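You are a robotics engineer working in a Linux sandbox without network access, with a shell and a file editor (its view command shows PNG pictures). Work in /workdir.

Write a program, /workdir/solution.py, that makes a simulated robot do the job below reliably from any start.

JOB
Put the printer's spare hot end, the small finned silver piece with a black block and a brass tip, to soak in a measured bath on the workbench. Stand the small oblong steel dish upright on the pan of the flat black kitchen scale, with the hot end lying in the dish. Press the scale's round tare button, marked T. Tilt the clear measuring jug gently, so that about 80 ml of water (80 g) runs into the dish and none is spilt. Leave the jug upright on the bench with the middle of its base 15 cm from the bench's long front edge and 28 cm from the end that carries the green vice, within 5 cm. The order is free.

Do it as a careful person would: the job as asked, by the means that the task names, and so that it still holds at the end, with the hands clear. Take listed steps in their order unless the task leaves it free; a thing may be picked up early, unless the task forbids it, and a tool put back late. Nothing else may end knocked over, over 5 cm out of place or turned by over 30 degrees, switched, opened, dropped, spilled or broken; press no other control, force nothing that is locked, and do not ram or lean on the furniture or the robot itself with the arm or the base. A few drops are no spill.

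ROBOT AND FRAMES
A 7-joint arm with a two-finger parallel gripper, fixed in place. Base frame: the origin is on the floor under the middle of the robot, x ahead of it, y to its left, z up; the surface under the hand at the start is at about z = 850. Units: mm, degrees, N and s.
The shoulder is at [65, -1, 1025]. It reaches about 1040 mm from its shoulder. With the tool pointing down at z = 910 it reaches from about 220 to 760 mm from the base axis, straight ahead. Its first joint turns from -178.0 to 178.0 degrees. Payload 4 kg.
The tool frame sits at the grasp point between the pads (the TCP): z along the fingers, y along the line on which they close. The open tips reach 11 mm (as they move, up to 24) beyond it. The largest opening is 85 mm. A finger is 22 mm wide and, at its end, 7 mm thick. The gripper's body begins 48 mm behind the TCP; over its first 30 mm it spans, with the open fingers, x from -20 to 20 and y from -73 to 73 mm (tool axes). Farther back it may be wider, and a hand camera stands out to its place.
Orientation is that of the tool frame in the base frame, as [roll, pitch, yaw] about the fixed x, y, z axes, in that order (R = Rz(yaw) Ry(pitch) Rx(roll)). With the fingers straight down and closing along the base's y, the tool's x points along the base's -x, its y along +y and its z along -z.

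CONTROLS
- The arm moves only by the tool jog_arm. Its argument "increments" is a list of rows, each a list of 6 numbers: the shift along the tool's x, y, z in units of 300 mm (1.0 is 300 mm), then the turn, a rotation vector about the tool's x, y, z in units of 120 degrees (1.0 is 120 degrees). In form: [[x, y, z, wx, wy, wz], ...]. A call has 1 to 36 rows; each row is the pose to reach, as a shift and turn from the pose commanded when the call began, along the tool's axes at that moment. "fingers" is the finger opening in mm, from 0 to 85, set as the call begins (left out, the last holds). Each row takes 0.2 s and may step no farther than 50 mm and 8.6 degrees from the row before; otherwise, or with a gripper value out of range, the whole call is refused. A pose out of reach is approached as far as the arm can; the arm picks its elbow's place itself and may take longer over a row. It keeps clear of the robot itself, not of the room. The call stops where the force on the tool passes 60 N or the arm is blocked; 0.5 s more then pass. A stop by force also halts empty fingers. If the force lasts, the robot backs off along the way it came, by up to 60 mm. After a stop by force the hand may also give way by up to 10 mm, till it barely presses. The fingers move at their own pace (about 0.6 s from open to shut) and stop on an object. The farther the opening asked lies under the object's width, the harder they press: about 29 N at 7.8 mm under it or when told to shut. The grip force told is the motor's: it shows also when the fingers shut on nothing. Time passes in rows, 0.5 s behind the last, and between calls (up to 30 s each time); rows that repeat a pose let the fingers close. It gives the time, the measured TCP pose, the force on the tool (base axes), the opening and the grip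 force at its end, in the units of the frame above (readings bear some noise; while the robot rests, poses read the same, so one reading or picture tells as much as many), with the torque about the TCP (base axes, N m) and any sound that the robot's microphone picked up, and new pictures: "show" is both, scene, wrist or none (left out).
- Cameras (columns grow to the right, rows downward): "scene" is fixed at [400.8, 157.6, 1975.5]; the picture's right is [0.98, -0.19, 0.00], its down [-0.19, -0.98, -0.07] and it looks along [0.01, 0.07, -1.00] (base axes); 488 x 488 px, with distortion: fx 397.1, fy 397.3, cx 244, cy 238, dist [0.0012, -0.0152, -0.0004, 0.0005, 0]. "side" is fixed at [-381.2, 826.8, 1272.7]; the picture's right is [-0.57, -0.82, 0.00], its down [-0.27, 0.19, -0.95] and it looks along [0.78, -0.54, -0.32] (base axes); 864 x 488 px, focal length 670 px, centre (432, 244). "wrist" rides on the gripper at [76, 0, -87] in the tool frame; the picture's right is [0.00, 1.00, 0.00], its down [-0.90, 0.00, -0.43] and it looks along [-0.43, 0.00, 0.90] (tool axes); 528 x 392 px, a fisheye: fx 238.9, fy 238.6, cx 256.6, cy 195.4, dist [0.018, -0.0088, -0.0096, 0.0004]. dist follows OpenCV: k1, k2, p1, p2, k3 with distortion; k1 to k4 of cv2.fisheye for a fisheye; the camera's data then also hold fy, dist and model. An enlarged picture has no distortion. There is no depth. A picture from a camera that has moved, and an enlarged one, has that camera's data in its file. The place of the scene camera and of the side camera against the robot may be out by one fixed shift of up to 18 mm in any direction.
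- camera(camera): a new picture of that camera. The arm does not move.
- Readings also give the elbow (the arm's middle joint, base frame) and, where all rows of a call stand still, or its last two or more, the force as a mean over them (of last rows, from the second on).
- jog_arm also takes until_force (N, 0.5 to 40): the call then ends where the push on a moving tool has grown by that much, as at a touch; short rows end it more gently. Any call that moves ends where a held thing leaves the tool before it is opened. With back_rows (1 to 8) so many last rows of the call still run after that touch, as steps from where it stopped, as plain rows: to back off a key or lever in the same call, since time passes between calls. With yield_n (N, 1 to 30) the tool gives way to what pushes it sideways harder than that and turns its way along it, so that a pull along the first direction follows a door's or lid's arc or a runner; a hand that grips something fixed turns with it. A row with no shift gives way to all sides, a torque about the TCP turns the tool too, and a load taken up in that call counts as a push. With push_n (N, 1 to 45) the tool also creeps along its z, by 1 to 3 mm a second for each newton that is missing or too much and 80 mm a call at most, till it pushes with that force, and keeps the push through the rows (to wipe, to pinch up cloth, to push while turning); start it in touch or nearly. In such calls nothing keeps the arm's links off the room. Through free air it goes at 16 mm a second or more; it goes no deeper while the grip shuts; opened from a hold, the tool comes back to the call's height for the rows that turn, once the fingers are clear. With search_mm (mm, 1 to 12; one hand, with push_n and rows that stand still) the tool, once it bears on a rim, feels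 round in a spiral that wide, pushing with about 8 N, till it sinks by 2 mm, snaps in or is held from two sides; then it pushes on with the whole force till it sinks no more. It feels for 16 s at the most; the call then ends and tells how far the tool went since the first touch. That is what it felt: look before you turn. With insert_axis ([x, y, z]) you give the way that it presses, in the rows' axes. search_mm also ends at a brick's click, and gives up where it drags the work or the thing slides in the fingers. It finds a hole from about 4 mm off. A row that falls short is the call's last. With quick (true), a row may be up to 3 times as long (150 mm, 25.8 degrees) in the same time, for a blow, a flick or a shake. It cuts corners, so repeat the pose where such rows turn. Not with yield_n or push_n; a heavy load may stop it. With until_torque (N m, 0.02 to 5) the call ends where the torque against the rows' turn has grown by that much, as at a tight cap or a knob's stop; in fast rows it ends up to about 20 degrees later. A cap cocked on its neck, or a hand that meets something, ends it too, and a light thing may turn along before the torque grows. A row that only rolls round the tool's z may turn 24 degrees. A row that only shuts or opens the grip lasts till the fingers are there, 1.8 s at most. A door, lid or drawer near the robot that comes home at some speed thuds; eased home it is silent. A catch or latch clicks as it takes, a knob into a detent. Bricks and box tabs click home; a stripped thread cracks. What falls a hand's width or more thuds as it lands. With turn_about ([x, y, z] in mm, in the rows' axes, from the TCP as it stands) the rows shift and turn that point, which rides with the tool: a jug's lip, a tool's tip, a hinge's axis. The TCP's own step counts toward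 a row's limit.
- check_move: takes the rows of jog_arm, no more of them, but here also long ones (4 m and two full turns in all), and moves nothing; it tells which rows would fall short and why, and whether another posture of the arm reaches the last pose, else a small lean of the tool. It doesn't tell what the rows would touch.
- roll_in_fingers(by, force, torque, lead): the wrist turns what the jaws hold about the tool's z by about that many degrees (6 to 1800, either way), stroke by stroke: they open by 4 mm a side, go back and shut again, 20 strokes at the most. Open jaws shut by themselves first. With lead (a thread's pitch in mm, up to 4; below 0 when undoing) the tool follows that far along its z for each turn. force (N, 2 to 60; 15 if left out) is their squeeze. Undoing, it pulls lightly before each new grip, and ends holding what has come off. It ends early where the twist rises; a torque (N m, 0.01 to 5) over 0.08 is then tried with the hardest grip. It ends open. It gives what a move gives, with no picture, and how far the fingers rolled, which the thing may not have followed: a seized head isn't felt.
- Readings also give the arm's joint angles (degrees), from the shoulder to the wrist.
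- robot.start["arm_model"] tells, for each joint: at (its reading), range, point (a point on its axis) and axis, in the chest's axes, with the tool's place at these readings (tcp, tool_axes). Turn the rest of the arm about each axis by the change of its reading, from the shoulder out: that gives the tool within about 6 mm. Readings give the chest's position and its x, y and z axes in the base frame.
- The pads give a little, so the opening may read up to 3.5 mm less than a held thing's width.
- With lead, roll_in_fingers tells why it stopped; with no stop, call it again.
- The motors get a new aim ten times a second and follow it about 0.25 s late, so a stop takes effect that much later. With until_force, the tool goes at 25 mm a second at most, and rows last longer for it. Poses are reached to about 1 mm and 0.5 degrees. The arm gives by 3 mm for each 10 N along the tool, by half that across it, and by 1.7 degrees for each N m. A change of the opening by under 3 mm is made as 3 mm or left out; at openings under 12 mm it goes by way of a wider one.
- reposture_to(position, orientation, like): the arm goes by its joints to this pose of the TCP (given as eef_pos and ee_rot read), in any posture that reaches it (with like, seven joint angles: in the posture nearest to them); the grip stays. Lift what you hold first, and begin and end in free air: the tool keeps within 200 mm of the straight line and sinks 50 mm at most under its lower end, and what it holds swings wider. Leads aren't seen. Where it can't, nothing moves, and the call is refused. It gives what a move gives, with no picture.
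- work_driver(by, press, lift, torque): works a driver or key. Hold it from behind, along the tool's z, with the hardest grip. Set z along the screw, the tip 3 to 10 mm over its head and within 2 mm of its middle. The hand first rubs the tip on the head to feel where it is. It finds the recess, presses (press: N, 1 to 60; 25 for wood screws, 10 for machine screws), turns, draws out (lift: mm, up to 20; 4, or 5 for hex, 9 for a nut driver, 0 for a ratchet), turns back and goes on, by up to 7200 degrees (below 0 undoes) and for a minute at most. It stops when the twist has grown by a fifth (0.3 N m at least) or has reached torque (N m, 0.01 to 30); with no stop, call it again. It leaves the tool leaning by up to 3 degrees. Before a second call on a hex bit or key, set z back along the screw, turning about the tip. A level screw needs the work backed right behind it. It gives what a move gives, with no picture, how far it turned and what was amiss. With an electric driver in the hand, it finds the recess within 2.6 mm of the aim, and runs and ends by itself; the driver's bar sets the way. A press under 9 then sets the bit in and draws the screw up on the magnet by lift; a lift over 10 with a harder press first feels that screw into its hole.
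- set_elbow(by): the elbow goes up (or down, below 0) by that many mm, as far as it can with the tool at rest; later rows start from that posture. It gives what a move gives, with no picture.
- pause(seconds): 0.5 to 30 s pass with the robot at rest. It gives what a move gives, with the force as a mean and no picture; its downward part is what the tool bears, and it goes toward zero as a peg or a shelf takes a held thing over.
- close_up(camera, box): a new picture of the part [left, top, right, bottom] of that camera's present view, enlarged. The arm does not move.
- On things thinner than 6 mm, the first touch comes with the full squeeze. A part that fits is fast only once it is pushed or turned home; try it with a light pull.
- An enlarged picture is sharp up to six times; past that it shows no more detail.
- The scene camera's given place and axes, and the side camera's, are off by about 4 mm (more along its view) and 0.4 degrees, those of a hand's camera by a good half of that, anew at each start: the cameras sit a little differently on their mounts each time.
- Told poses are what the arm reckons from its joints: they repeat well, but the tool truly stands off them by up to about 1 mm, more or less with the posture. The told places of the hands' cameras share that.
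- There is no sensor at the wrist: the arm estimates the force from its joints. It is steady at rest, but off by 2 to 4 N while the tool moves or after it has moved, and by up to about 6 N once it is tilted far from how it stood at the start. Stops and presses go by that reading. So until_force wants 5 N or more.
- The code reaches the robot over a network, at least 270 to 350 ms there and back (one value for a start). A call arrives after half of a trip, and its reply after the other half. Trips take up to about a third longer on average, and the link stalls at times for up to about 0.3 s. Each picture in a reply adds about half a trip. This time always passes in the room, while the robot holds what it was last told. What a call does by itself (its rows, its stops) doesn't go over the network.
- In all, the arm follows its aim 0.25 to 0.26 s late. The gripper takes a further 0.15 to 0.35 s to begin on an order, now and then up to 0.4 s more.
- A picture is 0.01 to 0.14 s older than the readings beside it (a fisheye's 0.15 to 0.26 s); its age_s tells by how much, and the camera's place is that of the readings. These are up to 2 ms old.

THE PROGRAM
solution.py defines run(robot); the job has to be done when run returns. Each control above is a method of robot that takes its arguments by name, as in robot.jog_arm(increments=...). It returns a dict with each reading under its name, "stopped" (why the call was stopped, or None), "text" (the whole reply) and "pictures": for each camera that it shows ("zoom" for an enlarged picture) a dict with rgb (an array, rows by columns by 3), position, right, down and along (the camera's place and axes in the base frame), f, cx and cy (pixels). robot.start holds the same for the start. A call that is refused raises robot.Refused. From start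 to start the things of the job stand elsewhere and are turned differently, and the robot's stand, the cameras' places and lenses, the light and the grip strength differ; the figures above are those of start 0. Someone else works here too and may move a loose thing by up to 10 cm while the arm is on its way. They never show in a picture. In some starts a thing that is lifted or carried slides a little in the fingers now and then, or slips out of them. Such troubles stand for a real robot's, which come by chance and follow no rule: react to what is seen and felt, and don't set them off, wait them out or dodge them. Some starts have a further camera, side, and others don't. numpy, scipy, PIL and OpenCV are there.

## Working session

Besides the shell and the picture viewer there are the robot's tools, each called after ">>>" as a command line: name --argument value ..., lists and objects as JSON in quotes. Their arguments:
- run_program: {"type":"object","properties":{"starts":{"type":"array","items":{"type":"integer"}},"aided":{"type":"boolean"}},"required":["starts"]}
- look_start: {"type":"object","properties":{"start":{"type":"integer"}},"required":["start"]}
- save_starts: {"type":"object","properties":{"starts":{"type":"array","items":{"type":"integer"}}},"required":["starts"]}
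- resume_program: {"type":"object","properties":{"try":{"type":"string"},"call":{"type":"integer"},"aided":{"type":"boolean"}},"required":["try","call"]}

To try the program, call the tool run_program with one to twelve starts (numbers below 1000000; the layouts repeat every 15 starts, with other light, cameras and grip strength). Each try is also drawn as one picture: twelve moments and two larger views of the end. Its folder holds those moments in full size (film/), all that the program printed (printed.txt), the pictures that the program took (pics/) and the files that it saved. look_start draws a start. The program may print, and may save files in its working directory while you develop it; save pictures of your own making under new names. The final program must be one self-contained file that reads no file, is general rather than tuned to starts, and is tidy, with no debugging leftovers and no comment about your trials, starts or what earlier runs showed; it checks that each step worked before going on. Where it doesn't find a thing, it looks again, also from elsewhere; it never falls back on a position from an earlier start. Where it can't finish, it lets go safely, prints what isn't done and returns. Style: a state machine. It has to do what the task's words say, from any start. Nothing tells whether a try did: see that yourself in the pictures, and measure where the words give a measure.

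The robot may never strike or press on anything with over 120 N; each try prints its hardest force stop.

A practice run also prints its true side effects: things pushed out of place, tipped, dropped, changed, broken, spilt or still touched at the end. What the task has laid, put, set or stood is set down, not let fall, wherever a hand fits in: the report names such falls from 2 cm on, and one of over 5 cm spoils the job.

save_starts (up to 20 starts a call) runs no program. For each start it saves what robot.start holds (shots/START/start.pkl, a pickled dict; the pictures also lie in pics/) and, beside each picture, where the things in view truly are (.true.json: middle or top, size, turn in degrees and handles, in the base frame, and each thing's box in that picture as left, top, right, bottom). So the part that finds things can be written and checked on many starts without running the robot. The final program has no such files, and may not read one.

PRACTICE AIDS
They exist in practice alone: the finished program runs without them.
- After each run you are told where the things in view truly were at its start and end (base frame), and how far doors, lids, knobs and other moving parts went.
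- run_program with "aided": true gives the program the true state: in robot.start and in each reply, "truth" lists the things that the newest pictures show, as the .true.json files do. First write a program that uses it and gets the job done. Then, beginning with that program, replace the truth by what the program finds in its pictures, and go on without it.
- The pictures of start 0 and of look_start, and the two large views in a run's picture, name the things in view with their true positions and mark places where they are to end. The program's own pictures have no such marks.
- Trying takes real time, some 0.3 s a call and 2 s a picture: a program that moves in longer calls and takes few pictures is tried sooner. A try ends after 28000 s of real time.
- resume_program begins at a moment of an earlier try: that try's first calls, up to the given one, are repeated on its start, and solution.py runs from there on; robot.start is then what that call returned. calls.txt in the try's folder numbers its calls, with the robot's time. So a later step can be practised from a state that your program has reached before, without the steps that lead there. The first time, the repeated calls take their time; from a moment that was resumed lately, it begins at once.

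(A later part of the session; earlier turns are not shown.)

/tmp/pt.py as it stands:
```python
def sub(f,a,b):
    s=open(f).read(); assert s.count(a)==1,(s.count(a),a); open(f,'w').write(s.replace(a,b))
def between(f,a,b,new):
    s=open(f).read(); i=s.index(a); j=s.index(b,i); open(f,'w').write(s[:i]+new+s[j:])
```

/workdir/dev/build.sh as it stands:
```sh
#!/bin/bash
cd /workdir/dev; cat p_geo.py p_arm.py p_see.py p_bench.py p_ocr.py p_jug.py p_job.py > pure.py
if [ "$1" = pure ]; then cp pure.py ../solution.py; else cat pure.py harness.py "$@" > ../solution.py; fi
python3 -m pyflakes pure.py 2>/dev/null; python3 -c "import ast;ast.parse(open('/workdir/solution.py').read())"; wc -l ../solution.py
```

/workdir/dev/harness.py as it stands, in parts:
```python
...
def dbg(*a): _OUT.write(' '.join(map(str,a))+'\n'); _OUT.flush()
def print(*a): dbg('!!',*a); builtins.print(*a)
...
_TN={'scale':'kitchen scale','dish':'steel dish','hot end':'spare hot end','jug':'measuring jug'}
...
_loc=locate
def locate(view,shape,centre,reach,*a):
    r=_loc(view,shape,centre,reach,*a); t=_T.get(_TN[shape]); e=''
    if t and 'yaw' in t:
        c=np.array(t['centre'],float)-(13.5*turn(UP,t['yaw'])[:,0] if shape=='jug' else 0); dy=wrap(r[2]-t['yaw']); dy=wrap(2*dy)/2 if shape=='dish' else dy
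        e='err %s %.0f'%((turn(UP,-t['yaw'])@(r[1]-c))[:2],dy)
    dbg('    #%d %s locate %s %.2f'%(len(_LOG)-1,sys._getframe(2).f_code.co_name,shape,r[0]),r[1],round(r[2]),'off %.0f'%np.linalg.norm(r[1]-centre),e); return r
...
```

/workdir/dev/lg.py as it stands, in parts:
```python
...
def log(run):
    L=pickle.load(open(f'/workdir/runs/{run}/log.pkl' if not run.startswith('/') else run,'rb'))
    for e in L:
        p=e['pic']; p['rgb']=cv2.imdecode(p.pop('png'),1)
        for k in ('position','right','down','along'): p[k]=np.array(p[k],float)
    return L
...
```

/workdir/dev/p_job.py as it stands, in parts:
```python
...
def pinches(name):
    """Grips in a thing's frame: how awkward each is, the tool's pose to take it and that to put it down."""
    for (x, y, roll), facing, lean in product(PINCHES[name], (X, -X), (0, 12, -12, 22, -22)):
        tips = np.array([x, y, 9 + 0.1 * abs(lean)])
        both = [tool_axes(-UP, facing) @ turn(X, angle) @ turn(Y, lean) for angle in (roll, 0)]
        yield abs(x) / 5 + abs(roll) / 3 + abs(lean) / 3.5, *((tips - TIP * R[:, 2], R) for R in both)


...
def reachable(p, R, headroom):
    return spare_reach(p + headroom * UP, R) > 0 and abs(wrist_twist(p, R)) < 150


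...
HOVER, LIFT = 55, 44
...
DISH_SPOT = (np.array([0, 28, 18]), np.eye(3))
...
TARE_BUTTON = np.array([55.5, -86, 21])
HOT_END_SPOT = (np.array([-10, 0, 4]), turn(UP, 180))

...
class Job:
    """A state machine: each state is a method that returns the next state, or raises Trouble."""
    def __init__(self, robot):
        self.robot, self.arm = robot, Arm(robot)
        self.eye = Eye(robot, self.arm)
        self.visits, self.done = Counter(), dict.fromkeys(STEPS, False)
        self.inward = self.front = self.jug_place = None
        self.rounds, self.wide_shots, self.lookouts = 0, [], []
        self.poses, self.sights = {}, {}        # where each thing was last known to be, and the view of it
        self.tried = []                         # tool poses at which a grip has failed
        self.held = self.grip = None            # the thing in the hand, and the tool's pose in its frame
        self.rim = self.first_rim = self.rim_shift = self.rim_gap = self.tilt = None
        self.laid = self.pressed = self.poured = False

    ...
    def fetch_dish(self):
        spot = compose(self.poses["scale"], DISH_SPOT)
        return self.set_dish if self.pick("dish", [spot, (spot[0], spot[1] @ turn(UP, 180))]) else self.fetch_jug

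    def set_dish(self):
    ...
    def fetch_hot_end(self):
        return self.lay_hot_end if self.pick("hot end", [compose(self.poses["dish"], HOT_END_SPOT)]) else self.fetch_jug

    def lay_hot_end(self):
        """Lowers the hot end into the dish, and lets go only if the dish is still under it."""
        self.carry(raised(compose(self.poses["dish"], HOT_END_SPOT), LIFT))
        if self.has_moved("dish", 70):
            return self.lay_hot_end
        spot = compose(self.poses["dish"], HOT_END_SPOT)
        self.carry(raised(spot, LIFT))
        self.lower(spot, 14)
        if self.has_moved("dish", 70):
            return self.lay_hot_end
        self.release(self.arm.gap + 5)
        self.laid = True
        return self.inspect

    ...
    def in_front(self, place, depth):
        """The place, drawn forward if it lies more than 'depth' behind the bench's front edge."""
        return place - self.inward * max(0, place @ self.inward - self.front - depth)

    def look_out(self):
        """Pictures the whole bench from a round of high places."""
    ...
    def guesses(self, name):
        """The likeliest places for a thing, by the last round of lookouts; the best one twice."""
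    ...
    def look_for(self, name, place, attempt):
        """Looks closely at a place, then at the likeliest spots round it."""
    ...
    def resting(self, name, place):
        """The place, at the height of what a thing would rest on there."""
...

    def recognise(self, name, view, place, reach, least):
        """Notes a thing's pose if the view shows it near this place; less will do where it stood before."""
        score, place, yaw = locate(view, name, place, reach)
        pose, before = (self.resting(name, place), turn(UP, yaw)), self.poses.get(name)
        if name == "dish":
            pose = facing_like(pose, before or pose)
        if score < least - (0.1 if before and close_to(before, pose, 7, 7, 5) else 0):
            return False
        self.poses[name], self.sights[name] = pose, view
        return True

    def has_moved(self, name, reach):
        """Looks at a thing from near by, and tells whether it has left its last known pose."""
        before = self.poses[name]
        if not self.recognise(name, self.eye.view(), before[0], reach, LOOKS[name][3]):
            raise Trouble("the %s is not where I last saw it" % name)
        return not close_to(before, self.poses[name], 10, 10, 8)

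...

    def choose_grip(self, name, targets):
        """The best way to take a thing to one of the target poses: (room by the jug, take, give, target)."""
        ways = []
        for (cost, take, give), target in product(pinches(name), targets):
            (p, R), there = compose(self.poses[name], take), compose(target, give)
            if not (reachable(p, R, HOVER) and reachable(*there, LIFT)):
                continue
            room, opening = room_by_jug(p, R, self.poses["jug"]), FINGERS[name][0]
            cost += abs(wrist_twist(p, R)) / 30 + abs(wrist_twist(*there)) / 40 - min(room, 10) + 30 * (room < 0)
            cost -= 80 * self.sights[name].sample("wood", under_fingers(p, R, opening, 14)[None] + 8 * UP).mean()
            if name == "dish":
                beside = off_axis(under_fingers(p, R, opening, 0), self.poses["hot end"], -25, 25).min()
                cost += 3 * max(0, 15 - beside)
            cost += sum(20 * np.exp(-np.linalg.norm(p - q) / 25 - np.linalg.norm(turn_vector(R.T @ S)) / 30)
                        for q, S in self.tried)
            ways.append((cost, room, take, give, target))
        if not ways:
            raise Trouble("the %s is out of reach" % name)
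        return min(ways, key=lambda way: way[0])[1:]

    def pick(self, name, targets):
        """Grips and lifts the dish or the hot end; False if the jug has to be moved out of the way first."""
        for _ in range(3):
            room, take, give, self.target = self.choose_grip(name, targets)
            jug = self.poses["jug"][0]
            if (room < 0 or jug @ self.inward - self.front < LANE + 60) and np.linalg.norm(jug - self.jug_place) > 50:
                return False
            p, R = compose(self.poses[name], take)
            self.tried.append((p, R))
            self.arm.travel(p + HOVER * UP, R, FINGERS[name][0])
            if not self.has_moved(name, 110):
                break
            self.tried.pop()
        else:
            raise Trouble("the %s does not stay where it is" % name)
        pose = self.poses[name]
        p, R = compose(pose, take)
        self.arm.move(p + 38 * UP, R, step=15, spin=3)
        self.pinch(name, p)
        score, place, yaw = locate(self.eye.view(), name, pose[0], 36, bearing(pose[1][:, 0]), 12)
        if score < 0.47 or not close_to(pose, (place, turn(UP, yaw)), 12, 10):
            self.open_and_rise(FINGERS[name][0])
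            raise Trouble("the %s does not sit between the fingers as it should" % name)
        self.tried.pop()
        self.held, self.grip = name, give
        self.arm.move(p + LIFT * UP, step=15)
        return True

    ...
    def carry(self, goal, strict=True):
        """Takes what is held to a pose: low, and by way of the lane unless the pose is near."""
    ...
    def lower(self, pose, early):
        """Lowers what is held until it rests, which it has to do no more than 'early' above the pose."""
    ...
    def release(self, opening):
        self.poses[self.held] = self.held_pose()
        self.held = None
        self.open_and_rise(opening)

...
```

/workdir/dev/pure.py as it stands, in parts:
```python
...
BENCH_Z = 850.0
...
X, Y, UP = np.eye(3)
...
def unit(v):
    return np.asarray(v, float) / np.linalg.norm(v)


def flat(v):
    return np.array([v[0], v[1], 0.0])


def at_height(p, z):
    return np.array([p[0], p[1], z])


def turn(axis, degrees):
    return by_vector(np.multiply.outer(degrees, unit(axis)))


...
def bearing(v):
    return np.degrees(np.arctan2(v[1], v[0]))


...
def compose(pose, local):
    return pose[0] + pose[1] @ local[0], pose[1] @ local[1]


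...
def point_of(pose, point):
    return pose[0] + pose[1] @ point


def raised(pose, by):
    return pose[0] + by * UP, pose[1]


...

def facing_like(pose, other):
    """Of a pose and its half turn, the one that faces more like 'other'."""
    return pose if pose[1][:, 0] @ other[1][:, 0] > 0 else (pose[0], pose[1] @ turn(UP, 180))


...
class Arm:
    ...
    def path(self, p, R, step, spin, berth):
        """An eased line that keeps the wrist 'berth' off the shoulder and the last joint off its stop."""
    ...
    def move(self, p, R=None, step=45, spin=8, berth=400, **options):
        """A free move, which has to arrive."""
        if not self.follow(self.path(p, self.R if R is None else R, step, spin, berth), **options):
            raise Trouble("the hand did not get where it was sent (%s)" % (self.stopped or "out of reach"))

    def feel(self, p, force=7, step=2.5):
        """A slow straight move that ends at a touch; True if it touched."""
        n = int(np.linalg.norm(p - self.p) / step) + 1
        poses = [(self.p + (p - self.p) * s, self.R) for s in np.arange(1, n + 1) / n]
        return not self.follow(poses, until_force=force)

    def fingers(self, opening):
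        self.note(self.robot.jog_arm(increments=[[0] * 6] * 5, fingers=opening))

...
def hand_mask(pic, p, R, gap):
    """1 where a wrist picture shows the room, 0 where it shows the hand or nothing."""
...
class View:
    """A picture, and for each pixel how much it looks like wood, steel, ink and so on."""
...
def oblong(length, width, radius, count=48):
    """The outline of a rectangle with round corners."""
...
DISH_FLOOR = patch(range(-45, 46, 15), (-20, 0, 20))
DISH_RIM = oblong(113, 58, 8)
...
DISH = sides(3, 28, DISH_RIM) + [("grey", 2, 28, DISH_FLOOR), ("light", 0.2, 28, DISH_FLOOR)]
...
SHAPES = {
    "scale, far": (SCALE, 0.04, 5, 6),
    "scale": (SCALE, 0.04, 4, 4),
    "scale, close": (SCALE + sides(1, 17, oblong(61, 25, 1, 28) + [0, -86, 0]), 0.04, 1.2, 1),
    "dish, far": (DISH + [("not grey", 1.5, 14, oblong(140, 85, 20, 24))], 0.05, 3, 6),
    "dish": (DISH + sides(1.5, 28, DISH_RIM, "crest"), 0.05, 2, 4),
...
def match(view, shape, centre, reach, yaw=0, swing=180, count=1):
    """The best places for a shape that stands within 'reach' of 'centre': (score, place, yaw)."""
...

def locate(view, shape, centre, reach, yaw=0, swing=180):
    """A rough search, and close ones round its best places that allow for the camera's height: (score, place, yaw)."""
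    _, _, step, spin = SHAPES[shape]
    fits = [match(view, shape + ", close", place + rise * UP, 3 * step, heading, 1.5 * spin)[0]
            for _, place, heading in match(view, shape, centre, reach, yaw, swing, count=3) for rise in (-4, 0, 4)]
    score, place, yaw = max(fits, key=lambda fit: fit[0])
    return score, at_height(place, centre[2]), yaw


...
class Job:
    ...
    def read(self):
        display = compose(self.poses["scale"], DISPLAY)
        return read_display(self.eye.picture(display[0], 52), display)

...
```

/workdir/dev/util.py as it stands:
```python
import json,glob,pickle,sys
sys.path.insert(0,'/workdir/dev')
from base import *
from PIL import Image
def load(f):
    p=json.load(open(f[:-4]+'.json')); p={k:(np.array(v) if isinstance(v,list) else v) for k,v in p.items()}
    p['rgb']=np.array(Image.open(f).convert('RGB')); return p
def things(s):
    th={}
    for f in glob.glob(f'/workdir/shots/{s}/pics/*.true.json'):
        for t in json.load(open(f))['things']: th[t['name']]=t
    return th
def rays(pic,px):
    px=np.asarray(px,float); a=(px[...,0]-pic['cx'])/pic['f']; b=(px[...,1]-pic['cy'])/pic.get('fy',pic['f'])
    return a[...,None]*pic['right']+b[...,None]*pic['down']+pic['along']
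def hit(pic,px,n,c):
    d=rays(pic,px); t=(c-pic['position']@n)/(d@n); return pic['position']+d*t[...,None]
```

View /workdir/dev/m0.png

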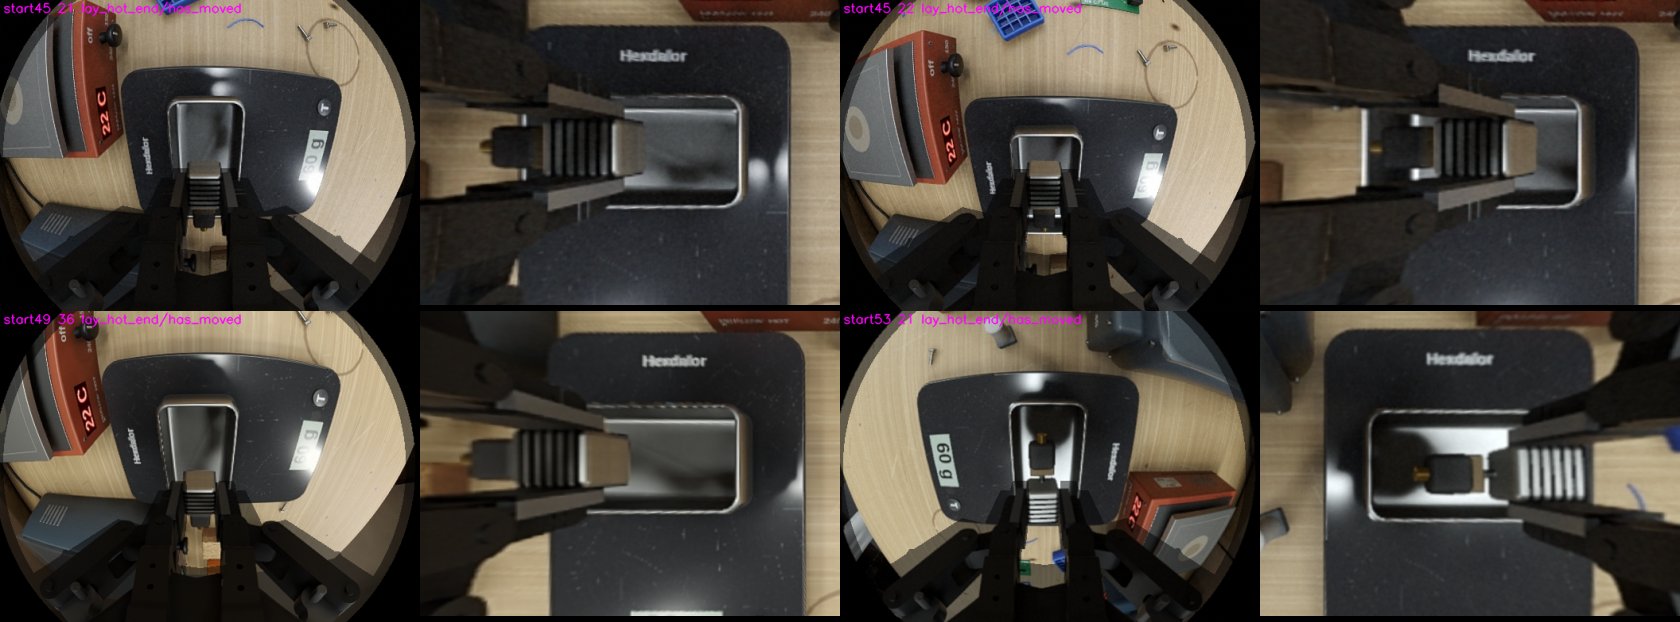

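```bash
cd /workdir/dev; cat > t18.py <<'E'
from lg import log
import sys,glob,pickle,os
from multiprocessing import Pool
exec(open('pure.py').read())
np.set_printoptions(precision=2,suppress=True,linewidth=170)
if not os.path.exists('/tmp/dishnear.pkl'):
    C=[]
    for d in sorted(sum([glob.glob('/workdir/runs/'+a+'*') for a in ('019','021','022','027','028')],[])):
        r=d.split('/')[-1]; k=0
        for n,e in enumerate(log(r)):
            t=e['truth'].get('steel dish')
            if t and ('fetch_dish/pick' in e['tag'] or 'lay_hot_end/has' in e['tag']) and e['tag'].split('/')[-1] in('has_moved','pick'):
                k+=1
                if k<9: C.append((r,n,e,t))
    pickle.dump(C,open('/tmp/dishnear.pkl','wb'))
C=pickle.load(open('/tmp/dishnear.pkl','rb'))
def parts(w,z,pts,layer,n): return [(layer,w/n,z,p) for p in np.split(np.roll(pts,len(pts)//n//2,0),n)]
FL=[("grey", 2, 28, DISH_FLOOR), ("light", 0.2, 28, DISH_FLOOR)]
R2=oblong(113,58,8,60)
V=[(SHAPES['dish'],SHAPES['dish, close']),
   ((DISH+parts(1.5,28,DISH_RIM,'crest',8),.05,2,4),(DISH+parts(3,28,R2,'crest',10),.05,1,1)),
   ((parts(3,28,DISH_RIM,'edge',8)+FL+parts(1.5,28,DISH_RIM,'crest',8),.05,2,4),(parts(3,28,R2,'edge',10)+FL+parts(3,28,R2,'crest',10),.05,1,1))]
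def one(c):
    r,n,e,t=c; v=View(e['pic'],e['tint'],hand_mask(e['pic'],e['p'],e['R'],e['gap'])); c=np.array(t['centre'],float)-14*UP; out=[]
    for SHAPES['dish'],SHAPES['dish, close'] in V:
        s,p,y=locate(v,'dish',c,6,t['yaw'],8)
        wrong=[match(v,'dish, close',q+dz*UP,6,h,6)[0] for _,q,h in match(v,'dish',c,70,count=4) for dz in (-4,0,4)]
        w=max([f[0] for f in wrong if np.linalg.norm(flat(f[1]-c))>12]+[0])
        out.append([s,w,*(turn(UP,-t['yaw'])@(p-c))[:2]])
    return out
if __name__=='__main__':
    O=np.array(Pool(2).map(one,C)); print(len(C))
    for kind in ('fetch_dish/pick/has','lay_hot','fetch_dish/pick$'):
        import re
        m=np.array([bool(re.search(kind,c[2]['tag'])) for c in C]); print(kind,m.sum())
        for k in range(len(V)):
            o=O[m,k]; print('  ',k,'right',np.percentile(o[:,0],[0,5,50]),'margin',np.sort(o[:,0]-o[:,1])[:7],'wrong max',o[:,1].max().round(2),'err',np.abs(o[:,2:]).max(0))
E
time python3 t18.py
```

```text
118
fetch_dish/pick/has 37
   0 right [0.51 0.64 0.71] margin [-0.01  0.02  0.23  0.26  0.27  0.27  0.27] wrong max 0.52 err [4.89 3.64]
   1 right [0.49 0.63 0.71] margin [-0.    0.1   0.23  0.25  0.26  0.26  0.27] wrong max 0.49 err [4.89 4.85]
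   2 right [0.48 0.63 0.71] margin [-0.01  0.14  0.22  0.22  0.22  0.23  0.23] wrong max 0.52 err [4.89 3.64]
lay_hot 47
   0 right [0.61 0.64 0.7 ] margin [0.02 0.03 0.03 0.04 0.04 0.06 0.08] wrong max 0.67 err [6.36 5.66]
   1 right [0.59 0.6  0.66] margin [-0.01  0.01  0.01  0.03  0.04  0.06  0.06] wrong max 0.66 err [6.36 3.54]
   2 right [0.57 0.57 0.62] margin [-0.03 -0.02 -0.01  0.02  0.02  0.04  0.04] wrong max 0.64 err [5.66 4.95]
fetch_dish/pick$ 34
   0 right [0.54 0.57 0.62] margin [0.15 0.16 0.16 0.17 0.17 0.18 0.18] wrong max 0.47 err [6.19 3.55]
   1 right [0.52 0.55 0.61] margin [0.14 0.15 0.15 0.16 0.16 0.17 0.17] wrong max 0.46 err [5.79 3.55]
   2 right [0.51 0.54 0.59] margin [0.13 0.15 0.15 0.15 0.16 0.16 0.16] wrong max 0.45 err [5.79 5.83]
real	5m0.581s
user	9m16.958s
sys	0m4.021s
```

```bash
cd /workdir/dev; cat > /tmp/e.py <<'E'
exec(open('/tmp/pt.py').read())
J='p_job.py'; S='p_see.py'
s=open(S).read(); i=s.index('def locate(')
open(S,'w').write(s[:i]+'''def locate(view, shape, centre, reach, yaw=0, swing=180, before=None):
    """A rough search, then close ones round its best places and, a little favoured, round the pose known before."""
    _, _, step, spin = SHAPES[shape]
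    seeds = [(0, place, heading) for _, place, heading in match(view, shape, centre, reach, yaw, swing, count=3)]
    if before and np.linalg.norm(before[0] - centre) < reach:
        seeds.append((0.08, at_height(before[0], centre[2]), bearing(before[1][:, 0])))
    fits = []
    for (favour, place, heading), rise in product(seeds, (-4, 0, 4)):       # the camera's height is a little off
        score, place, heading = match(view, shape + ", close", place + rise * UP, 3 * step, heading, 1.5 * spin)[0]
        fits.append((score + favour, at_height(place, centre[2]), heading))
    return max(fits, key=lambda fit: fit[0])
''')
between(J,'    def recognise(self','    def has_moved(','''    def recognise(self, name, view, place, reach, least):
        """Notes a thing's pose if the view shows it near this place."""
        before = self.poses.get(name)
        score, place, yaw = locate(view, name, place, reach, before=before)
        if score < least:
            return False
        pose = (self.resting(name, place), turn(UP, yaw))
        self.poses[name], self.sights[name] = facing_like(pose, before) if name == "dish" and before else pose, view
        return True

''')
sub(J,'HOT_END_SPOT = (np.array([-10, 0, 4]), turn(UP, 180))','HOT_END_SPOT = (np.array([-7, 0, 4]), np.eye(3))')
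sub(J,'''        spot = compose(self.poses["scale"], DISH_SPOT)
        return self.set_dish if self.pick("dish", [spot, (spot[0], spot[1] @ turn(UP, 180))]) else self.fetch_jug
''','''        return self.set_dish if self.pick("dish", compose(self.poses["scale"], DISH_SPOT)) else self.fetch_jug
''')
sub(J,'self.pick("hot end", [compose(self.poses["dish"], HOT_END_SPOT)])','self.pick("hot end", compose(self.poses["dish"], HOT_END_SPOT))')
between(J,'        self.carry(raised(compose(self.poses["dish"], HOT_END_SPOT), LIFT))','        self.release(self.arm.gap + 5)','''        self.carry(raised(self.target, LIFT))
        moved = self.has_moved("dish", 70)
        self.target = facing_like(compose(self.poses["dish"], HOT_END_SPOT), self.target)
        if moved:
            return self.lay_hot_end
        self.carry(raised(self.target, LIFT))
        self.lower(self.target, 14)
        if self.has_moved("dish", 70):
            return self.lay_hot_end
''')
sub(J,'''    def choose_grip(self, name, targets):
        """The best way to take a thing to one of the target poses: (room by the jug, take, give, target)."""
        ways = []
        for (cost, take, give), target in product(pinches(name), targets):
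''','''    def choose_grip(self, name, spot):
        """The best way to take a thing to a spot, either way round: (room by the jug, take, give, target)."""
        ways = []
        for (cost, take, give), target in product(pinches(name), (spot, half_turn(spot))):
''')
sub(J,'def pick(self, name, targets):','def pick(self, name, spot):')
sub(J,'self.choose_grip(name, targets)','self.choose_grip(name, spot)')
sub(J,'''        self.tried = []                         # tool poses at which a grip has failed
''','''        self.tried = []                         # tool poses at which a grip has failed
        self.target = None                      # where the dish or the hot end in the hand is to go
''')
sub('p_geo.py','''def facing_like(pose, other):
    """Of a pose and its half turn, the one that faces more like 'other'."""
    return pose if pose[1][:, 0] @ other[1][:, 0] > 0 else (pose[0], pose[1] @ turn(UP, 180))
''','''def half_turn(pose):
    return pose[0], pose[1] @ turn(UP, 180)


def facing_like(pose, other):
    """Of a pose and its half turn, the one that faces more like 'other'."""
    return pose if pose[1][:, 0] @ other[1][:, 0] > 0 else half_turn(pose)
''')
sub('harness.py','''def locate(view,shape,centre,reach,*a):
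    r=_loc(view,shape,centre,reach,*a); t=_T.get(_TN[shape]); e=\'\'''','''def locate(view,shape,centre,reach,*a,**k):
    r=_loc(view,shape,centre,reach,*a,**k); t=_T.get(_TN[shape.replace('tumbled ','')]); e=\'\'''')
E
python3 /tmp/e.py; ./build.sh; grep -h "^goal" ../runs/02[178]*/out.txt | sort | uniq -c | sort -k3 | head -40; cat > t19.py <<'E'
exec(open('pure.py').read())
import sys
u=unit([1,-1,0]); v=unit([1,1,0])
for c in ((474,347),(403,347),(438,311),(474,276),(403,276)):
  c=np.array([*c,850.]); scale=(c-323*u+76*v,turn(UP,-45)); dish=compose(scale,DISH_SPOT)
  for name,spot in (('dish',dish),('hot end',compose(dish,HOT_END_SPOT))):
    G=[(take,give) for _,take,give in pinches(name)]
    G=[take for take,give in G if any(reachable(*compose(t,give),LIFT) for t in (spot,half_turn(spot)))]
    print(c[:2],name,len(G))
    for dv in (160,110,60,10,-90,-190,-260):
      row=[]
      for du in range(-200,451,50):
        row.append(sum(not any(reachable(*compose((c+du*u+dv*v,turn(UP,y)),take),HOVER) for take in G) for y in range(0,360,20)))
      if any(row): print('   front+%d'%(dv+290),row)
E
python3 t19.py
```

```text
1279 ../solution.py
      1 goal [566.4 -23.4 850. ]
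      1 goal [566.5 -23.3 850. ]
      2 goal [568.9 -25.8 850. ]
      2 goal [570.6 -25.5 850. ]
      1 goal [571.9 -27.9 850. ]
      1 goal [575.6 -30.5 850. ]
      1 goal [608.  -58.1 850. ]
      1 goal [608.1 -53.  850. ]
      1 goal [608.1 -63.  850. ]
      1 goal [610.6 -55.5 850. ]
      1 goal [610.6 -65.5 850. ]
      1 goal [636.4 -98.2 850. ]
      1 goal [643.1 -23.  850. ]
      1 goal [643.1 -98.  850. ]
      1 goal [648.1 -28.  850. ]
      1 goal [675.6 -50.5 850. ]
      1 goal [677.3 -59.2 850. ]
      1 goal [679.4 -61.3 850. ]
      2 goal [681.7 -57.7 850. ]
[474. 347.] dish 56
   front+450 [0, 0, 0, 0, 0, 0, 0, 0, 2, 4, 4, 6, 10, 14]
   front+400 [0, 0, 0, 0, 0, 0, 0, 0, 0, 0, 0, 2, 6, 6]
   front+350 [0, 0, 0, 0, 0, 0, 0, 0, 0, 0, 0, 0, 2, 4]
[474. 347.] hot end 50
   front+450 [0, 0, 0, 0, 0, 0, 0, 0, 0, 0, 2, 4, 10, 14]
   front+400 [0, 0, 0, 0, 0, 0, 0, 0, 0, 0, 0, 0, 2, 6]
   front+350 [0, 0, 0, 0, 0, 0, 0, 0, 0, 0, 0, 0, 0, 2]
[403. 347.] dish 60
   front+450 [0, 0, 0, 0, 0, 0, 0, 0, 0, 0, 0, 0, 2, 6]
   front+400 [0, 0, 0, 0, 0, 0, 0, 0, 0, 0, 0, 0, 0, 2]
[403. 347.] hot end 50
   front+450 [0, 0, 0, 0, 0, 0, 0, 0, 0, 0, 0, 0, 0, 2]
[438. 311.] dish 60
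   front+450 [0, 0, 0, 0, 0, 0, 0, 0, 0, 0, 0, 2, 6, 6]
   front+400 [0, 0, 0, 0, 0, 0, 0, 0, 0, 0, 0, 0, 2, 4]
[438. 311.] hot end 50
   front+450 [0, 0, 0, 0, 0, 0, 0, 0, 0, 0, 0, 0, 2, 6]
   front+400 [0, 0, 0, 0, 0, 0, 0, 0, 0, 0, 0, 0, 0, 2]
[474. 276.] dish 60
   front+450 [0, 0, 0, 0, 0, 0, 0, 0, 0, 0, 2, 6, 6, 10]
   front+400 [0, 0, 0, 0, 0, 0, 0, 0, 0, 0, 0, 2, 4, 8]
   front+350 [0, 0, 0, 0, 0, 0, 0, 0, 0, 0, 0, 0, 0, 4]
[474. 276.] hot end 50
   front+450 [0, 0, 0, 0, 0, 0, 0, 0, 0, 0, 0, 2, 6, 13]
   front+400 [0, 0, 0, 0, 0, 0, 0, 0, 0, 0, 0, 0, 2, 5]
[403. 276.] dish 60
   front+450 [0, 0, 0, 0, 0, 0, 0, 0, 0, 0, 0, 0, 2, 4]
[403. 276.] hot end 50
   front+450 [0, 0, 0, 0, 0, 0, 0, 0, 0, 0, 0, 0, 0, 2]
```

```bash
cd /workdir/dev; cat > e22.py <<'E'

_loc2=locate
def locate(view,shape,centre,reach,*a,**k):
    r=_loc2(view,shape,centre,reach,*a,**k)
    t=_T.get('spare hot end')
    if shape=='hot end' and t:
        dbg('       truth',t['centre'],t['yaw'],t.get('tilt')); return 0.9, at_height(np.array(t['centre'],float),centre[2]), t['yaw']
    return r
_tare=Job.tare; _fh=Job.fetch_hot_end; _N=[0]
def tare(self):
    if self.visits[self.tare]==1:
        for k in (1,2): self.look_for('hot end',self.poses['hot end'][0],k)
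    return _tare(self)
def fetch_hot_end(self):
    n=_N[0]; self.visits[self.fetch_hot_end]=0
    if n>=1+int(abs(self.robot.start['eef_pos'][0]))%3: return _fh(self)
    sc=self.poses['scale']
    spot=(at_height(self.in_front(point_of(sc,[330+60*n,0,0]),190),BENCH_Z),sc[1]@turn(UP,90+25*(n-1)))
    if not self.pick('hot end',spot): return self.fetch_jug
    spot=self.target; self.carry(raised(spot,44)); _N[0]+=1
    c=spot[0]+33*UP; P=(c,spot[1]@turn(X,62)); P=(c-11*P[1][:,2],P[1])
    self.arm.move(*compose(raised(P,15),self.grip),step=10,spin=5); self.arm.feel(compose(P,self.grip)[0],8)
    self.poses['hot end']=spot; self.held=None; self.arm.fingers(40); self.arm.move(self.arm.p-40*self.arm.R[:,2]+20*UP,step=15); self.laid=False
    self.look_out(); self.guesses('hot end')
    self.look_for('hot end',spot[0],0)
    for k in (1,2): self.look_for('hot end',self.poses['hot end'][0],k)
    return self.fetch_hot_end
Job.tare=tare; Job.fetch_hot_end=fetch_hot_end
E
./build.sh e22.py
```

```text
1307 ../solution.py
```

>>> run_program --starts '[45,47,2,44,49,53]' --aided true

```text
start 45: the program ran to its end; ended at 514 s after 287 calls; force stops 0; side effects: none; picture: runs/029_start45/film.png
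truly, at the start (base frame, mm): spare hot end middle [525.0, 240.0, 861.0], turned -136.0 degrees; steel dish middle [622.0, 304.0, 864.0], turned -139.0 degrees; kitchen scale tare button middle [206.0, 529.0, 869.0], slid to -0.0 (shut 0.0, open 2.0); measuring jug middle [686.0, 191.0, 922.0], turned -45.0 degrees; workbench top [403.0, 347.0, 850.0], turned -135.0 degrees; kitchen scale pan top [241.0, 641.0, 868.0], turned -45.0 degrees; nail brush middle [452.0, 297.0, 867.0], turned -53.0 degrees; small bolt middle [261.0, 455.0, 854.0], turned -115.0 degrees; blue circuit board middle [399.0, 414.0, 858.0], turned -125.0 degrees; green circuit board middle [346.0, 467.0, 858.0], turned -135.0 degrees; small bolt middle [273.0, 492.0, 854.0], turned -5.0 degrees; cordless soldering iron middle [545.0, 559.0, 1029.0], turned -135.0 degrees; green battery cell middle [514.0, 362.0, 859.0], turned -130.0 degrees; blue wire end middle [315.0, 535.0, 851.0], turned -120.0 degrees; purple battery cell middle [549.0, 327.0, 859.0], turned -142.0 degrees
truly, at the end (base frame, mm): spare hot end middle [246.0, 657.0, 883.0], turned -45.0 degrees; steel dish middle [251.0, 651.0, 882.0], turned -45.0 degrees; kitchen scale tare button middle [206.0, 529.0, 869.0], slid to -0.0 (shut 0.0, open 2.0); measuring jug middle [618.0, -70.0, 922.0], turned -45.0 degrees; workbench top [403.0, 347.0, 850.0], turned -135.0 degrees; kitchen scale pan top [241.0, 641.0, 868.0], turned -45.0 degrees; printed gear middle [672.0, 71.0, 854.0], turned -135.0 degrees; small bolt middle [585.0, 151.0, 854.0], turned 65.0 degrees; felt applicator middle [764.0, 57.0, 872.0], turned -125.0 degrees; sponge middle [781.0, -28.0, 866.0]; nail brush middle [452.0, 297.0, 867.0], turned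 -53.0 degrees
truly, parts that move: kitchen scale tare button slides from 0 (shut) to 2 (open) mm: -0 at the start, -0 to 1.5 on the way, -0 at the end; dryer dial turns from 0 (shut) to 270 (open) degrees: 0 at the start, 0 to 0 on the way, 0 at the end; hot plate dial turns from 0 (shut) to 220 (open) degrees: 0 at the start, 0 to 0 on the way, 0 at the end; soldering dial turns from 0 (shut) to 220 (open) degrees: 0 at the start, 0 to 0 on the way, 0 at the end; bath dial turns from 0 (shut) to 120 (open) degrees: 0 at the start, 0 to 0 on the way, 0 at the end; sprung charger contact slides from 0 (shut) to 5 (open) mm: -0 at the start, -0 to -0 on the way, -0 at the end; dryer lid turns from 0 (shut) to 100 (open) degrees: -0 at the start, -0 to -0 on the way, -0 at the end; vice jaw slides from 0 (shut) to 80 (open) mm: -0 at the start, -0 to -0 on the way, -0 at the end
fetch hot end: the hand did not get where it was sent (out of reach)
The job is done.

start 47: the program ran to its end; ended at 506 s after 284 calls; force stops 0; side effects: none; picture: runs/029_start47/film.png
truly, at the start (base frame, mm): spare hot end middle [605.0, 237.0, 861.0], turned -155.0 degrees; steel dish middle [693.0, 304.0, 864.0], turned -139.0 degrees; kitchen scale tare button middle [277.0, 529.0, 869.0], slid to -0.0 (shut 0.0, open 2.0); measuring jug middle [757.0, 191.0, 922.0], turned -45.0 degrees; workbench top [474.0, 347.0, 850.0], turned -135.0 degrees; kitchen scale pan top [312.0, 641.0, 868.0], turned -45.0 degrees; nail brush middle [523.0, 297.0, 867.0], turned -53.0 degrees; blue circuit board middle [470.0, 414.0, 858.0], turned -125.0 degrees
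truly, at the end (base frame, mm): spare hot end middle [317.0, 654.0, 883.0], turned -45.0 degrees; steel dish middle [319.0, 650.0, 882.0], turned -45.0 degrees; kitchen scale tare button middle [277.0, 529.0, 869.0], slid to -0.0 (shut 0.0, open 2.0); measuring jug middle [687.0, -65.0, 922.0], turned -45.0 degrees; workbench top [474.0, 347.0, 850.0], turned -135.0 degrees; kitchen scale pan top [312.0, 641.0, 868.0], turned -45.0 degrees; printed gear middle [742.0, 71.0, 854.0], turned -135.0 degrees; small bolt middle [656.0, 151.0, 854.0], turned 65.0 degrees; felt applicator middle [834.0, 57.0, 872.0], turned -125.0 degrees; sponge middle [851.0, -28.0, 866.0]; nail brush middle [523.0, 297.0, 867.0], turned -53.0 degrees
truly, parts that move: kitchen scale tare button slides from 0 (shut) to 2 (open) mm: -0 at the start, -0 to 1.5 on the way, -0 at the end; dryer dial turns from 0 (shut) to 270 (open) degrees: 0 at the start, 0 to 0 on the way, 0 at the end; bath dial turns from 0 (shut) to 120 (open) degrees: 0 at the start, 0 to 0 on the way, 0 at the end; hot plate dial turns from 0 (shut) to 220 (open) degrees: 0 at the start, 0 to 0 on the way, 0 at the end; soldering dial turns from 0 (shut) to 220 (open) degrees: 0 at the start, 0 to 0 on the way, 0 at the end; sprung charger contact slides from 0 (shut) to 5 (open) mm: -0 at the start, -0 to -0 on the way, -0 at the end; dryer lid turns from 0 (shut) to 100 (open) degrees: -0 at the start, -0 to -0 on the way, -0 at the end; vice jaw slides from 0 (shut) to 80 (open) mm: -0 at the start, -0 to -0 on the way, -0 at the end
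fetch hot end: the hand did not get where it was sent (out of reach)
The job is done.

start 2: the program ran to its end; ended at 695 s after 379 calls; force stops 0; side effects: none; picture: runs/029_start2/film.png
truly, at the start (base frame, mm): spare hot end middle [605.0, 237.0, 861.0], turned -155.0 degrees; steel dish middle [693.0, 304.0, 864.0], turned -139.0 degrees; kitchen scale tare button middle [277.0, 529.0, 869.0], slid to -0.0 (shut 0.0, open 2.0); measuring jug middle [757.0, 191.0, 922.0], turned -45.0 degrees; workbench top [474.0, 347.0, 850.0], turned -135.0 degrees; kitchen scale pan top [312.0, 641.0, 868.0], turned -45.0 degrees; nail brush middle [523.0, 297.0, 867.0], turned -53.0 degrees; blue circuit board middle [470.0, 414.0, 858.0], turned -125.0 degrees; green battery cell middle [585.0, 362.0, 859.0], turned -130.0 degrees; green circuit board middle [417.0, 467.0, 858.0], turned -135.0 degrees; small bolt middle [332.0, 455.0, 854.0], turned -115.0 degrees; purple battery cell middle [620.0, 327.0, 859.0], turned -142.0 degrees; small bolt middle [344.0, 492.0, 854.0], turned -5.0 degrees; solder wire dispenser middle [564.0, 419.0, 858.0], turned -132.0 degrees; small bolt middle [656.0, 151.0, 854.0], turned 65.0 degrees; cordless soldering iron middle [615.0, 559.0, 1029.0], turned -135.0 degrees
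truly, at the end (base frame, mm): spare hot end middle [322.0, 656.0, 883.0], turned 135.0 degrees; steel dish middle [322.0, 653.0, 882.0], turned -43.0 degrees; kitchen scale tare button middle [277.0, 529.0, 869.0], slid to -0.0 (shut 0.0, open 2.0); measuring jug middle [692.0, -63.0, 922.0], turned -43.0 degrees; workbench top [474.0, 347.0, 850.0], turned -135.0 degrees; kitchen scale pan top [312.0, 641.0, 868.0], turned -45.0 degrees; printed gear middle [742.0, 71.0, 854.0], turned -135.0 degrees; small bolt middle [656.0, 151.0, 854.0], turned 65.0 degrees; felt applicator middle [834.0, 57.0, 872.0], turned -125.0 degrees; sponge middle [851.0, -28.0, 866.0]; nail brush middle [523.0, 297.0, 867.0], turned -53.0 degrees
truly, parts that move: kitchen scale tare button slides from 0 (shut) to 2 (open) mm: -0 at the start, -0 to 1.4 on the way, -0 at the end; soldering dial turns from 0 (shut) to 220 (open) degrees: 0 at the start, 0 to 0 on the way, 0 at the end; dryer dial turns from 0 (shut) to 270 (open) degrees: 0 at the start, 0 to 0 on the way, 0 at the end; bath dial turns from 0 (shut) to 120 (open) degrees: 0 at the start, 0 to 0 on the way, 0 at the end; hot plate dial turns from 0 (shut) to 220 (open) degrees: 0 at the start, 0 to 0 on the way, 0 at the end; sprung charger contact slides from 0 (shut) to 5 (open) mm: -0 at the start, -0 to -0 on the way, -0 at the end; dryer lid turns from 0 (shut) to 100 (open) degrees: -0 at the start, -0 to -0 on the way, -0 at the end; vice jaw slides from 0 (shut) to 80 (open) mm: -0 at the start, -0 to -0 on the way, -0 at the end
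fetch hot end: the hand did not get where it was sent (out of reach)
fetch hot end: the hand did not get where it was sent (out of reach)
lay hot end: the hand did not get where it was sent (stopped in row 4: the held thing left the tool; the commanded pose is now the measured one)
fetch hot end: the fingers shut to 0 mm, which is not the hot end
The job is done.

start 44: the program ran to its end; ended at 574 s after 317 calls; force stops 0; side effects: none; picture: runs/029_start44/film.png
truly, at the start (base frame, mm): spare hot end middle [536.0, 231.0, 861.0], turned -149.0 degrees; steel dish middle [622.0, 304.0, 864.0], turned -139.0 degrees; kitchen scale tare button middle [206.0, 529.0, 869.0], slid to -0.0 (shut 0.0, open 2.0); measuring jug middle [686.0, 191.0, 922.0], turned -45.0 degrees; workbench top [403.0, 347.0, 850.0], turned -135.0 degrees; kitchen scale pan top [241.0, 641.0, 868.0], turned -45.0 degrees; nail brush middle [452.0, 297.0, 867.0], turned -53.0 degrees; red wire end middle [381.0, 347.0, 851.0], turned -75.0 degrees; blue circuit board middle [399.0, 414.0, 858.0], turned -125.0 degrees; green battery cell middle [514.0, 362.0, 859.0], turned -130.0 degrees; purple battery cell middle [549.0, 327.0, 859.0], turned -142.0 degrees; green circuit board middle [346.0, 467.0, 858.0], turned -135.0 degrees; solder wire dispenser middle [494.0, 419.0, 858.0], turned -132.0 degrees; cordless soldering iron middle [545.0, 559.0, 1029.0], turned -135.0 degrees; small bolt middle [261.0, 455.0, 854.0], turned -115.0 degrees; small bolt middle [585.0, 151.0, 854.0], turned 65.0 degrees
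truly, at the end (base frame, mm): spare hot end middle [242.0, 656.0, 883.0], turned -45.0 degrees; steel dish middle [247.0, 651.0, 882.0], turned -45.0 degrees; kitchen scale tare button middle [206.0, 529.0, 869.0], slid to -0.0 (shut 0.0, open 2.0); measuring jug middle [616.0, -67.0, 922.0], turned -45.0 degrees; workbench top [403.0, 347.0, 850.0], turned -135.0 degrees; kitchen scale pan top [241.0, 641.0, 868.0], turned -45.0 degrees; printed gear middle [672.0, 71.0, 854.0], turned -135.0 degrees; small bolt middle [585.0, 151.0, 854.0], turned 65.0 degrees; felt applicator middle [764.0, 57.0, 872.0], turned -125.0 degrees; sponge middle [781.0, -28.0, 866.0]; nail brush middle [452.0, 297.0, 867.0], turned -53.0 degrees
truly, parts that move: kitchen scale tare button slides from 0 (shut) to 2 (open) mm: -0 at the start, -0 to 1.5 on the way, -0 at the end; bath dial turns from 0 (shut) to 120 (open) degrees: 0 at the start, 0 to 0 on the way, 0 at the end; soldering dial turns from 0 (shut) to 220 (open) degrees: 0 at the start, 0 to 0 on the way, 0 at the end; dryer dial turns from 0 (shut) to 270 (open) degrees: 0 at the start, 0 to 0 on the way, 0 at the end; hot plate dial turns from 0 (shut) to 220 (open) degrees: 0 at the start, 0 to 0 on the way, 0 at the end; sprung charger contact slides from 0 (shut) to 5 (open) mm: -0 at the start, -0 to -0 on the way, -0 at the end; dryer lid turns from 0 (shut) to 100 (open) degrees: -0 at the start, -0 to -0 on the way, -0 at the end; vice jaw slides from 0 (shut) to 80 (open) mm: -0 at the start, -0 to -0 on the way, -0 at the end
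set dish: the hand did not get where it was sent (stopped in row 18: the held thing left the tool; the commanded pose is now the measured one)
fetch hot end: the hand did not get where it was sent (stopped in row 13: the held thing left the tool; the commanded pose is now the measured one)
fetch hot end: the fingers shut to 0 mm, which is not the hot end
The job is done.

start 49: the program ran to its end; ended at 504 s after 274 calls; force stops 0; side effects: none; picture: runs/029_start49/film.png
truly, at the start (base frame, mm): spare hot end middle [633.0, 232.0, 861.0], turned -105.0 degrees; steel dish middle [555.0, 138.0, 864.0], turned 164.0 degrees; kitchen scale tare button middle [277.0, 529.0, 869.0], slid to -0.0 (shut 0.0, open 2.0); measuring jug middle [757.0, 191.0, 922.0], turned -45.0 degrees; workbench top [474.0, 347.0, 850.0], turned -135.0 degrees; kitchen scale pan top [312.0, 641.0, 868.0], turned -45.0 degrees; small bolt middle [656.0, 151.0, 854.0], turned 65.0 degrees
truly, at the end (base frame, mm): spare hot end middle [313.0, 659.0, 883.0], turned 135.0 degrees; steel dish middle [317.0, 651.0, 882.0], turned -45.0 degrees; kitchen scale tare button middle [277.0, 529.0, 869.0], slid to -0.0 (shut 0.0, open 2.0); measuring jug middle [685.0, -53.0, 922.0], turned -36.0 degrees; workbench top [474.0, 347.0, 850.0], turned -135.0 degrees; kitchen scale pan top [312.0, 641.0, 868.0], turned -45.0 degrees; printed gear middle [742.0, 71.0, 854.0], turned -135.0 degrees; small bolt middle [656.0, 151.0, 854.0], turned 65.0 degrees; felt applicator middle [834.0, 57.0, 872.0], turned -125.0 degrees; sponge middle [851.0, -28.0, 866.0]; nail brush middle [523.0, 297.0, 867.0], turned -53.0 degrees
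truly, parts that move: kitchen scale tare button slides from 0 (shut) to 2 (open) mm: -0 at the start, -0 to 1.5 on the way, -0 at the end; soldering dial turns from 0 (shut) to 220 (open) degrees: 0 at the start, 0 to 0 on the way, 0 at the end; dryer dial turns from 0 (shut) to 270 (open) degrees: 0 at the start, 0 to 0 on the way, 0 at the end; bath dial turns from 0 (shut) to 120 (open) degrees: 0 at the start, 0 to 0 on the way, 0 at the end; hot plate dial turns from 0 (shut) to 220 (open) degrees: 0 at the start, 0 to 0 on the way, 0 at the end; sprung charger contact slides from 0 (shut) to 5 (open) mm: -0 at the start, -0 to -0 on the way, -0 at the end; dryer lid turns from 0 (shut) to 100 (open) degrees: -0 at the start, -0 to -0 on the way, -0 at the end; vice jaw slides from 0 (shut) to 80 (open) mm: -0 at the start, -0 to -0 on the way, -0 at the end
fetch hot end: the hand did not get where it was sent (out of reach)
The job is done.

start 53: the program ran to its end; ended at 334 s after 161 calls; force stops 0; side effects: none; picture: runs/029_start53/film.png
truly, at the start (base frame, mm): spare hot end middle [599.0, 203.0, 861.0], turned 35.0 degrees; steel dish middle [513.0, 106.0, 864.0], turned -128.0 degrees; kitchen scale tare button middle [242.0, 494.0, 869.0], slid to -0.0 (shut 0.0, open 2.0); measuring jug middle [721.0, 156.0, 922.0], turned -45.0 degrees; workbench top [438.0, 311.0, 850.0], turned -135.0 degrees; kitchen scale pan top [276.0, 606.0, 868.0], turned -45.0 degrees; nail brush middle [488.0, 262.0, 867.0], turned -53.0 degrees; small bolt middle [620.0, 116.0, 854.0], turned 65.0 degrees; purple battery cell middle [584.0, 291.0, 859.0], turned -142.0 degrees; green battery cell middle [549.0, 327.0, 859.0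], turned -130.0 degrees; printed gear middle [707.0, 35.0, 854.0], turned -135.0 degrees
truly, at the end (base frame, mm): spare hot end middle [452.0, 162.0, 861.0], turned 48.0 degrees; steel dish middle [277.0, 612.0, 882.0], turned -45.0 degrees; kitchen scale tare button middle [242.0, 494.0, 869.0], slid to -0.0 (shut 0.0, open 2.0); measuring jug middle [721.0, 156.0, 922.0], turned -45.0 degrees; workbench top [438.0, 311.0, 850.0], turned -135.0 degrees; kitchen scale pan top [276.0, 606.0, 868.0], turned -45.0 degrees; nail brush middle [488.0, 262.0, 867.0], turned -53.0 degrees; small bolt middle [620.0, 116.0, 854.0], turned 65.0 degrees; purple battery cell middle [584.0, 291.0, 859.0], turned -142.0 degrees; red wire end middle [417.0, 312.0, 851.0], turned -75.0 degrees; green battery cell middle [549.0, 327.0, 859.0], turned -130.0 degrees; printed gear middle [707.0, 35.0, 854.0], turned -135.0 degrees; blue circuit board middle [435.0, 378.0, 858.0], turned -125.0 degrees; solder wire dispenser middle [529.0, 383.0, 858.0], turned -132.0 degrees; felt applicator middle [799.0, 21.0, 872.0], turned -125.0 degrees; cell charger middle [679.0, 396.0, 866.0], turned -135.0 degrees
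truly, parts that move: kitchen scale tare button slides from 0 (shut) to 2 (open) mm: -0 at the start, -0 to -0 on the way, -0 at the end; bath dial turns from 0 (shut) to 120 (open) degrees: 0 at the start, 0 to 0 on the way, 0 at the end; soldering dial turns from 0 (shut) to 220 (open) degrees: 0 at the start, 0 to 0 on the way, 0 at the end; hot plate dial turns from 0 (shut) to 220 (open) degrees: 0 at the start, 0 to 0 on the way, 0 at the end; dryer dial turns from 0 (shut) to 270 (open) degrees: 0 at the start, 0 to 0 on the way, 0 at the end; dryer lid turns from 0 (shut) to 100 (open) degrees: -0 at the start, -0 to -0 on the way, -0 at the end
fetch hot end: the hand did not get where it was sent (out of reach)
fetch hot end: the hand did not get where it was sent (out of reach)
fetch hot end: the hand did not get where it was sent (out of reach)
recover: the hand did not get where it was sent (out of reach)
recover: the hand did not get where it was sent (out of reach)
recover: the hand did not get where it was sent (out of reach)
recover: the hand did not get where it was sent (out of reach)
recover: the hand did not get where it was sent (out of reach)
recover: the hand did not get where it was sent (out of reach)
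recover: the hand did not get where it was sent (out of reach)
recover: the hand did not get where it was sent (out of reach)
recover: the hand did not get where it was sent (out of reach)
recover: the hand did not get where it was sent (out of reach)
recover: the hand did not get where it was sent (out of reach)
recover: the hand did not get where it was sent (out of reach)
give up: the hand did not get where it was sent (out of reach)
Not done: the hot end is not lying in the dish; the scale is not tared; the dish does not hold about 80 g of water; the jug is not standing at its place.
```

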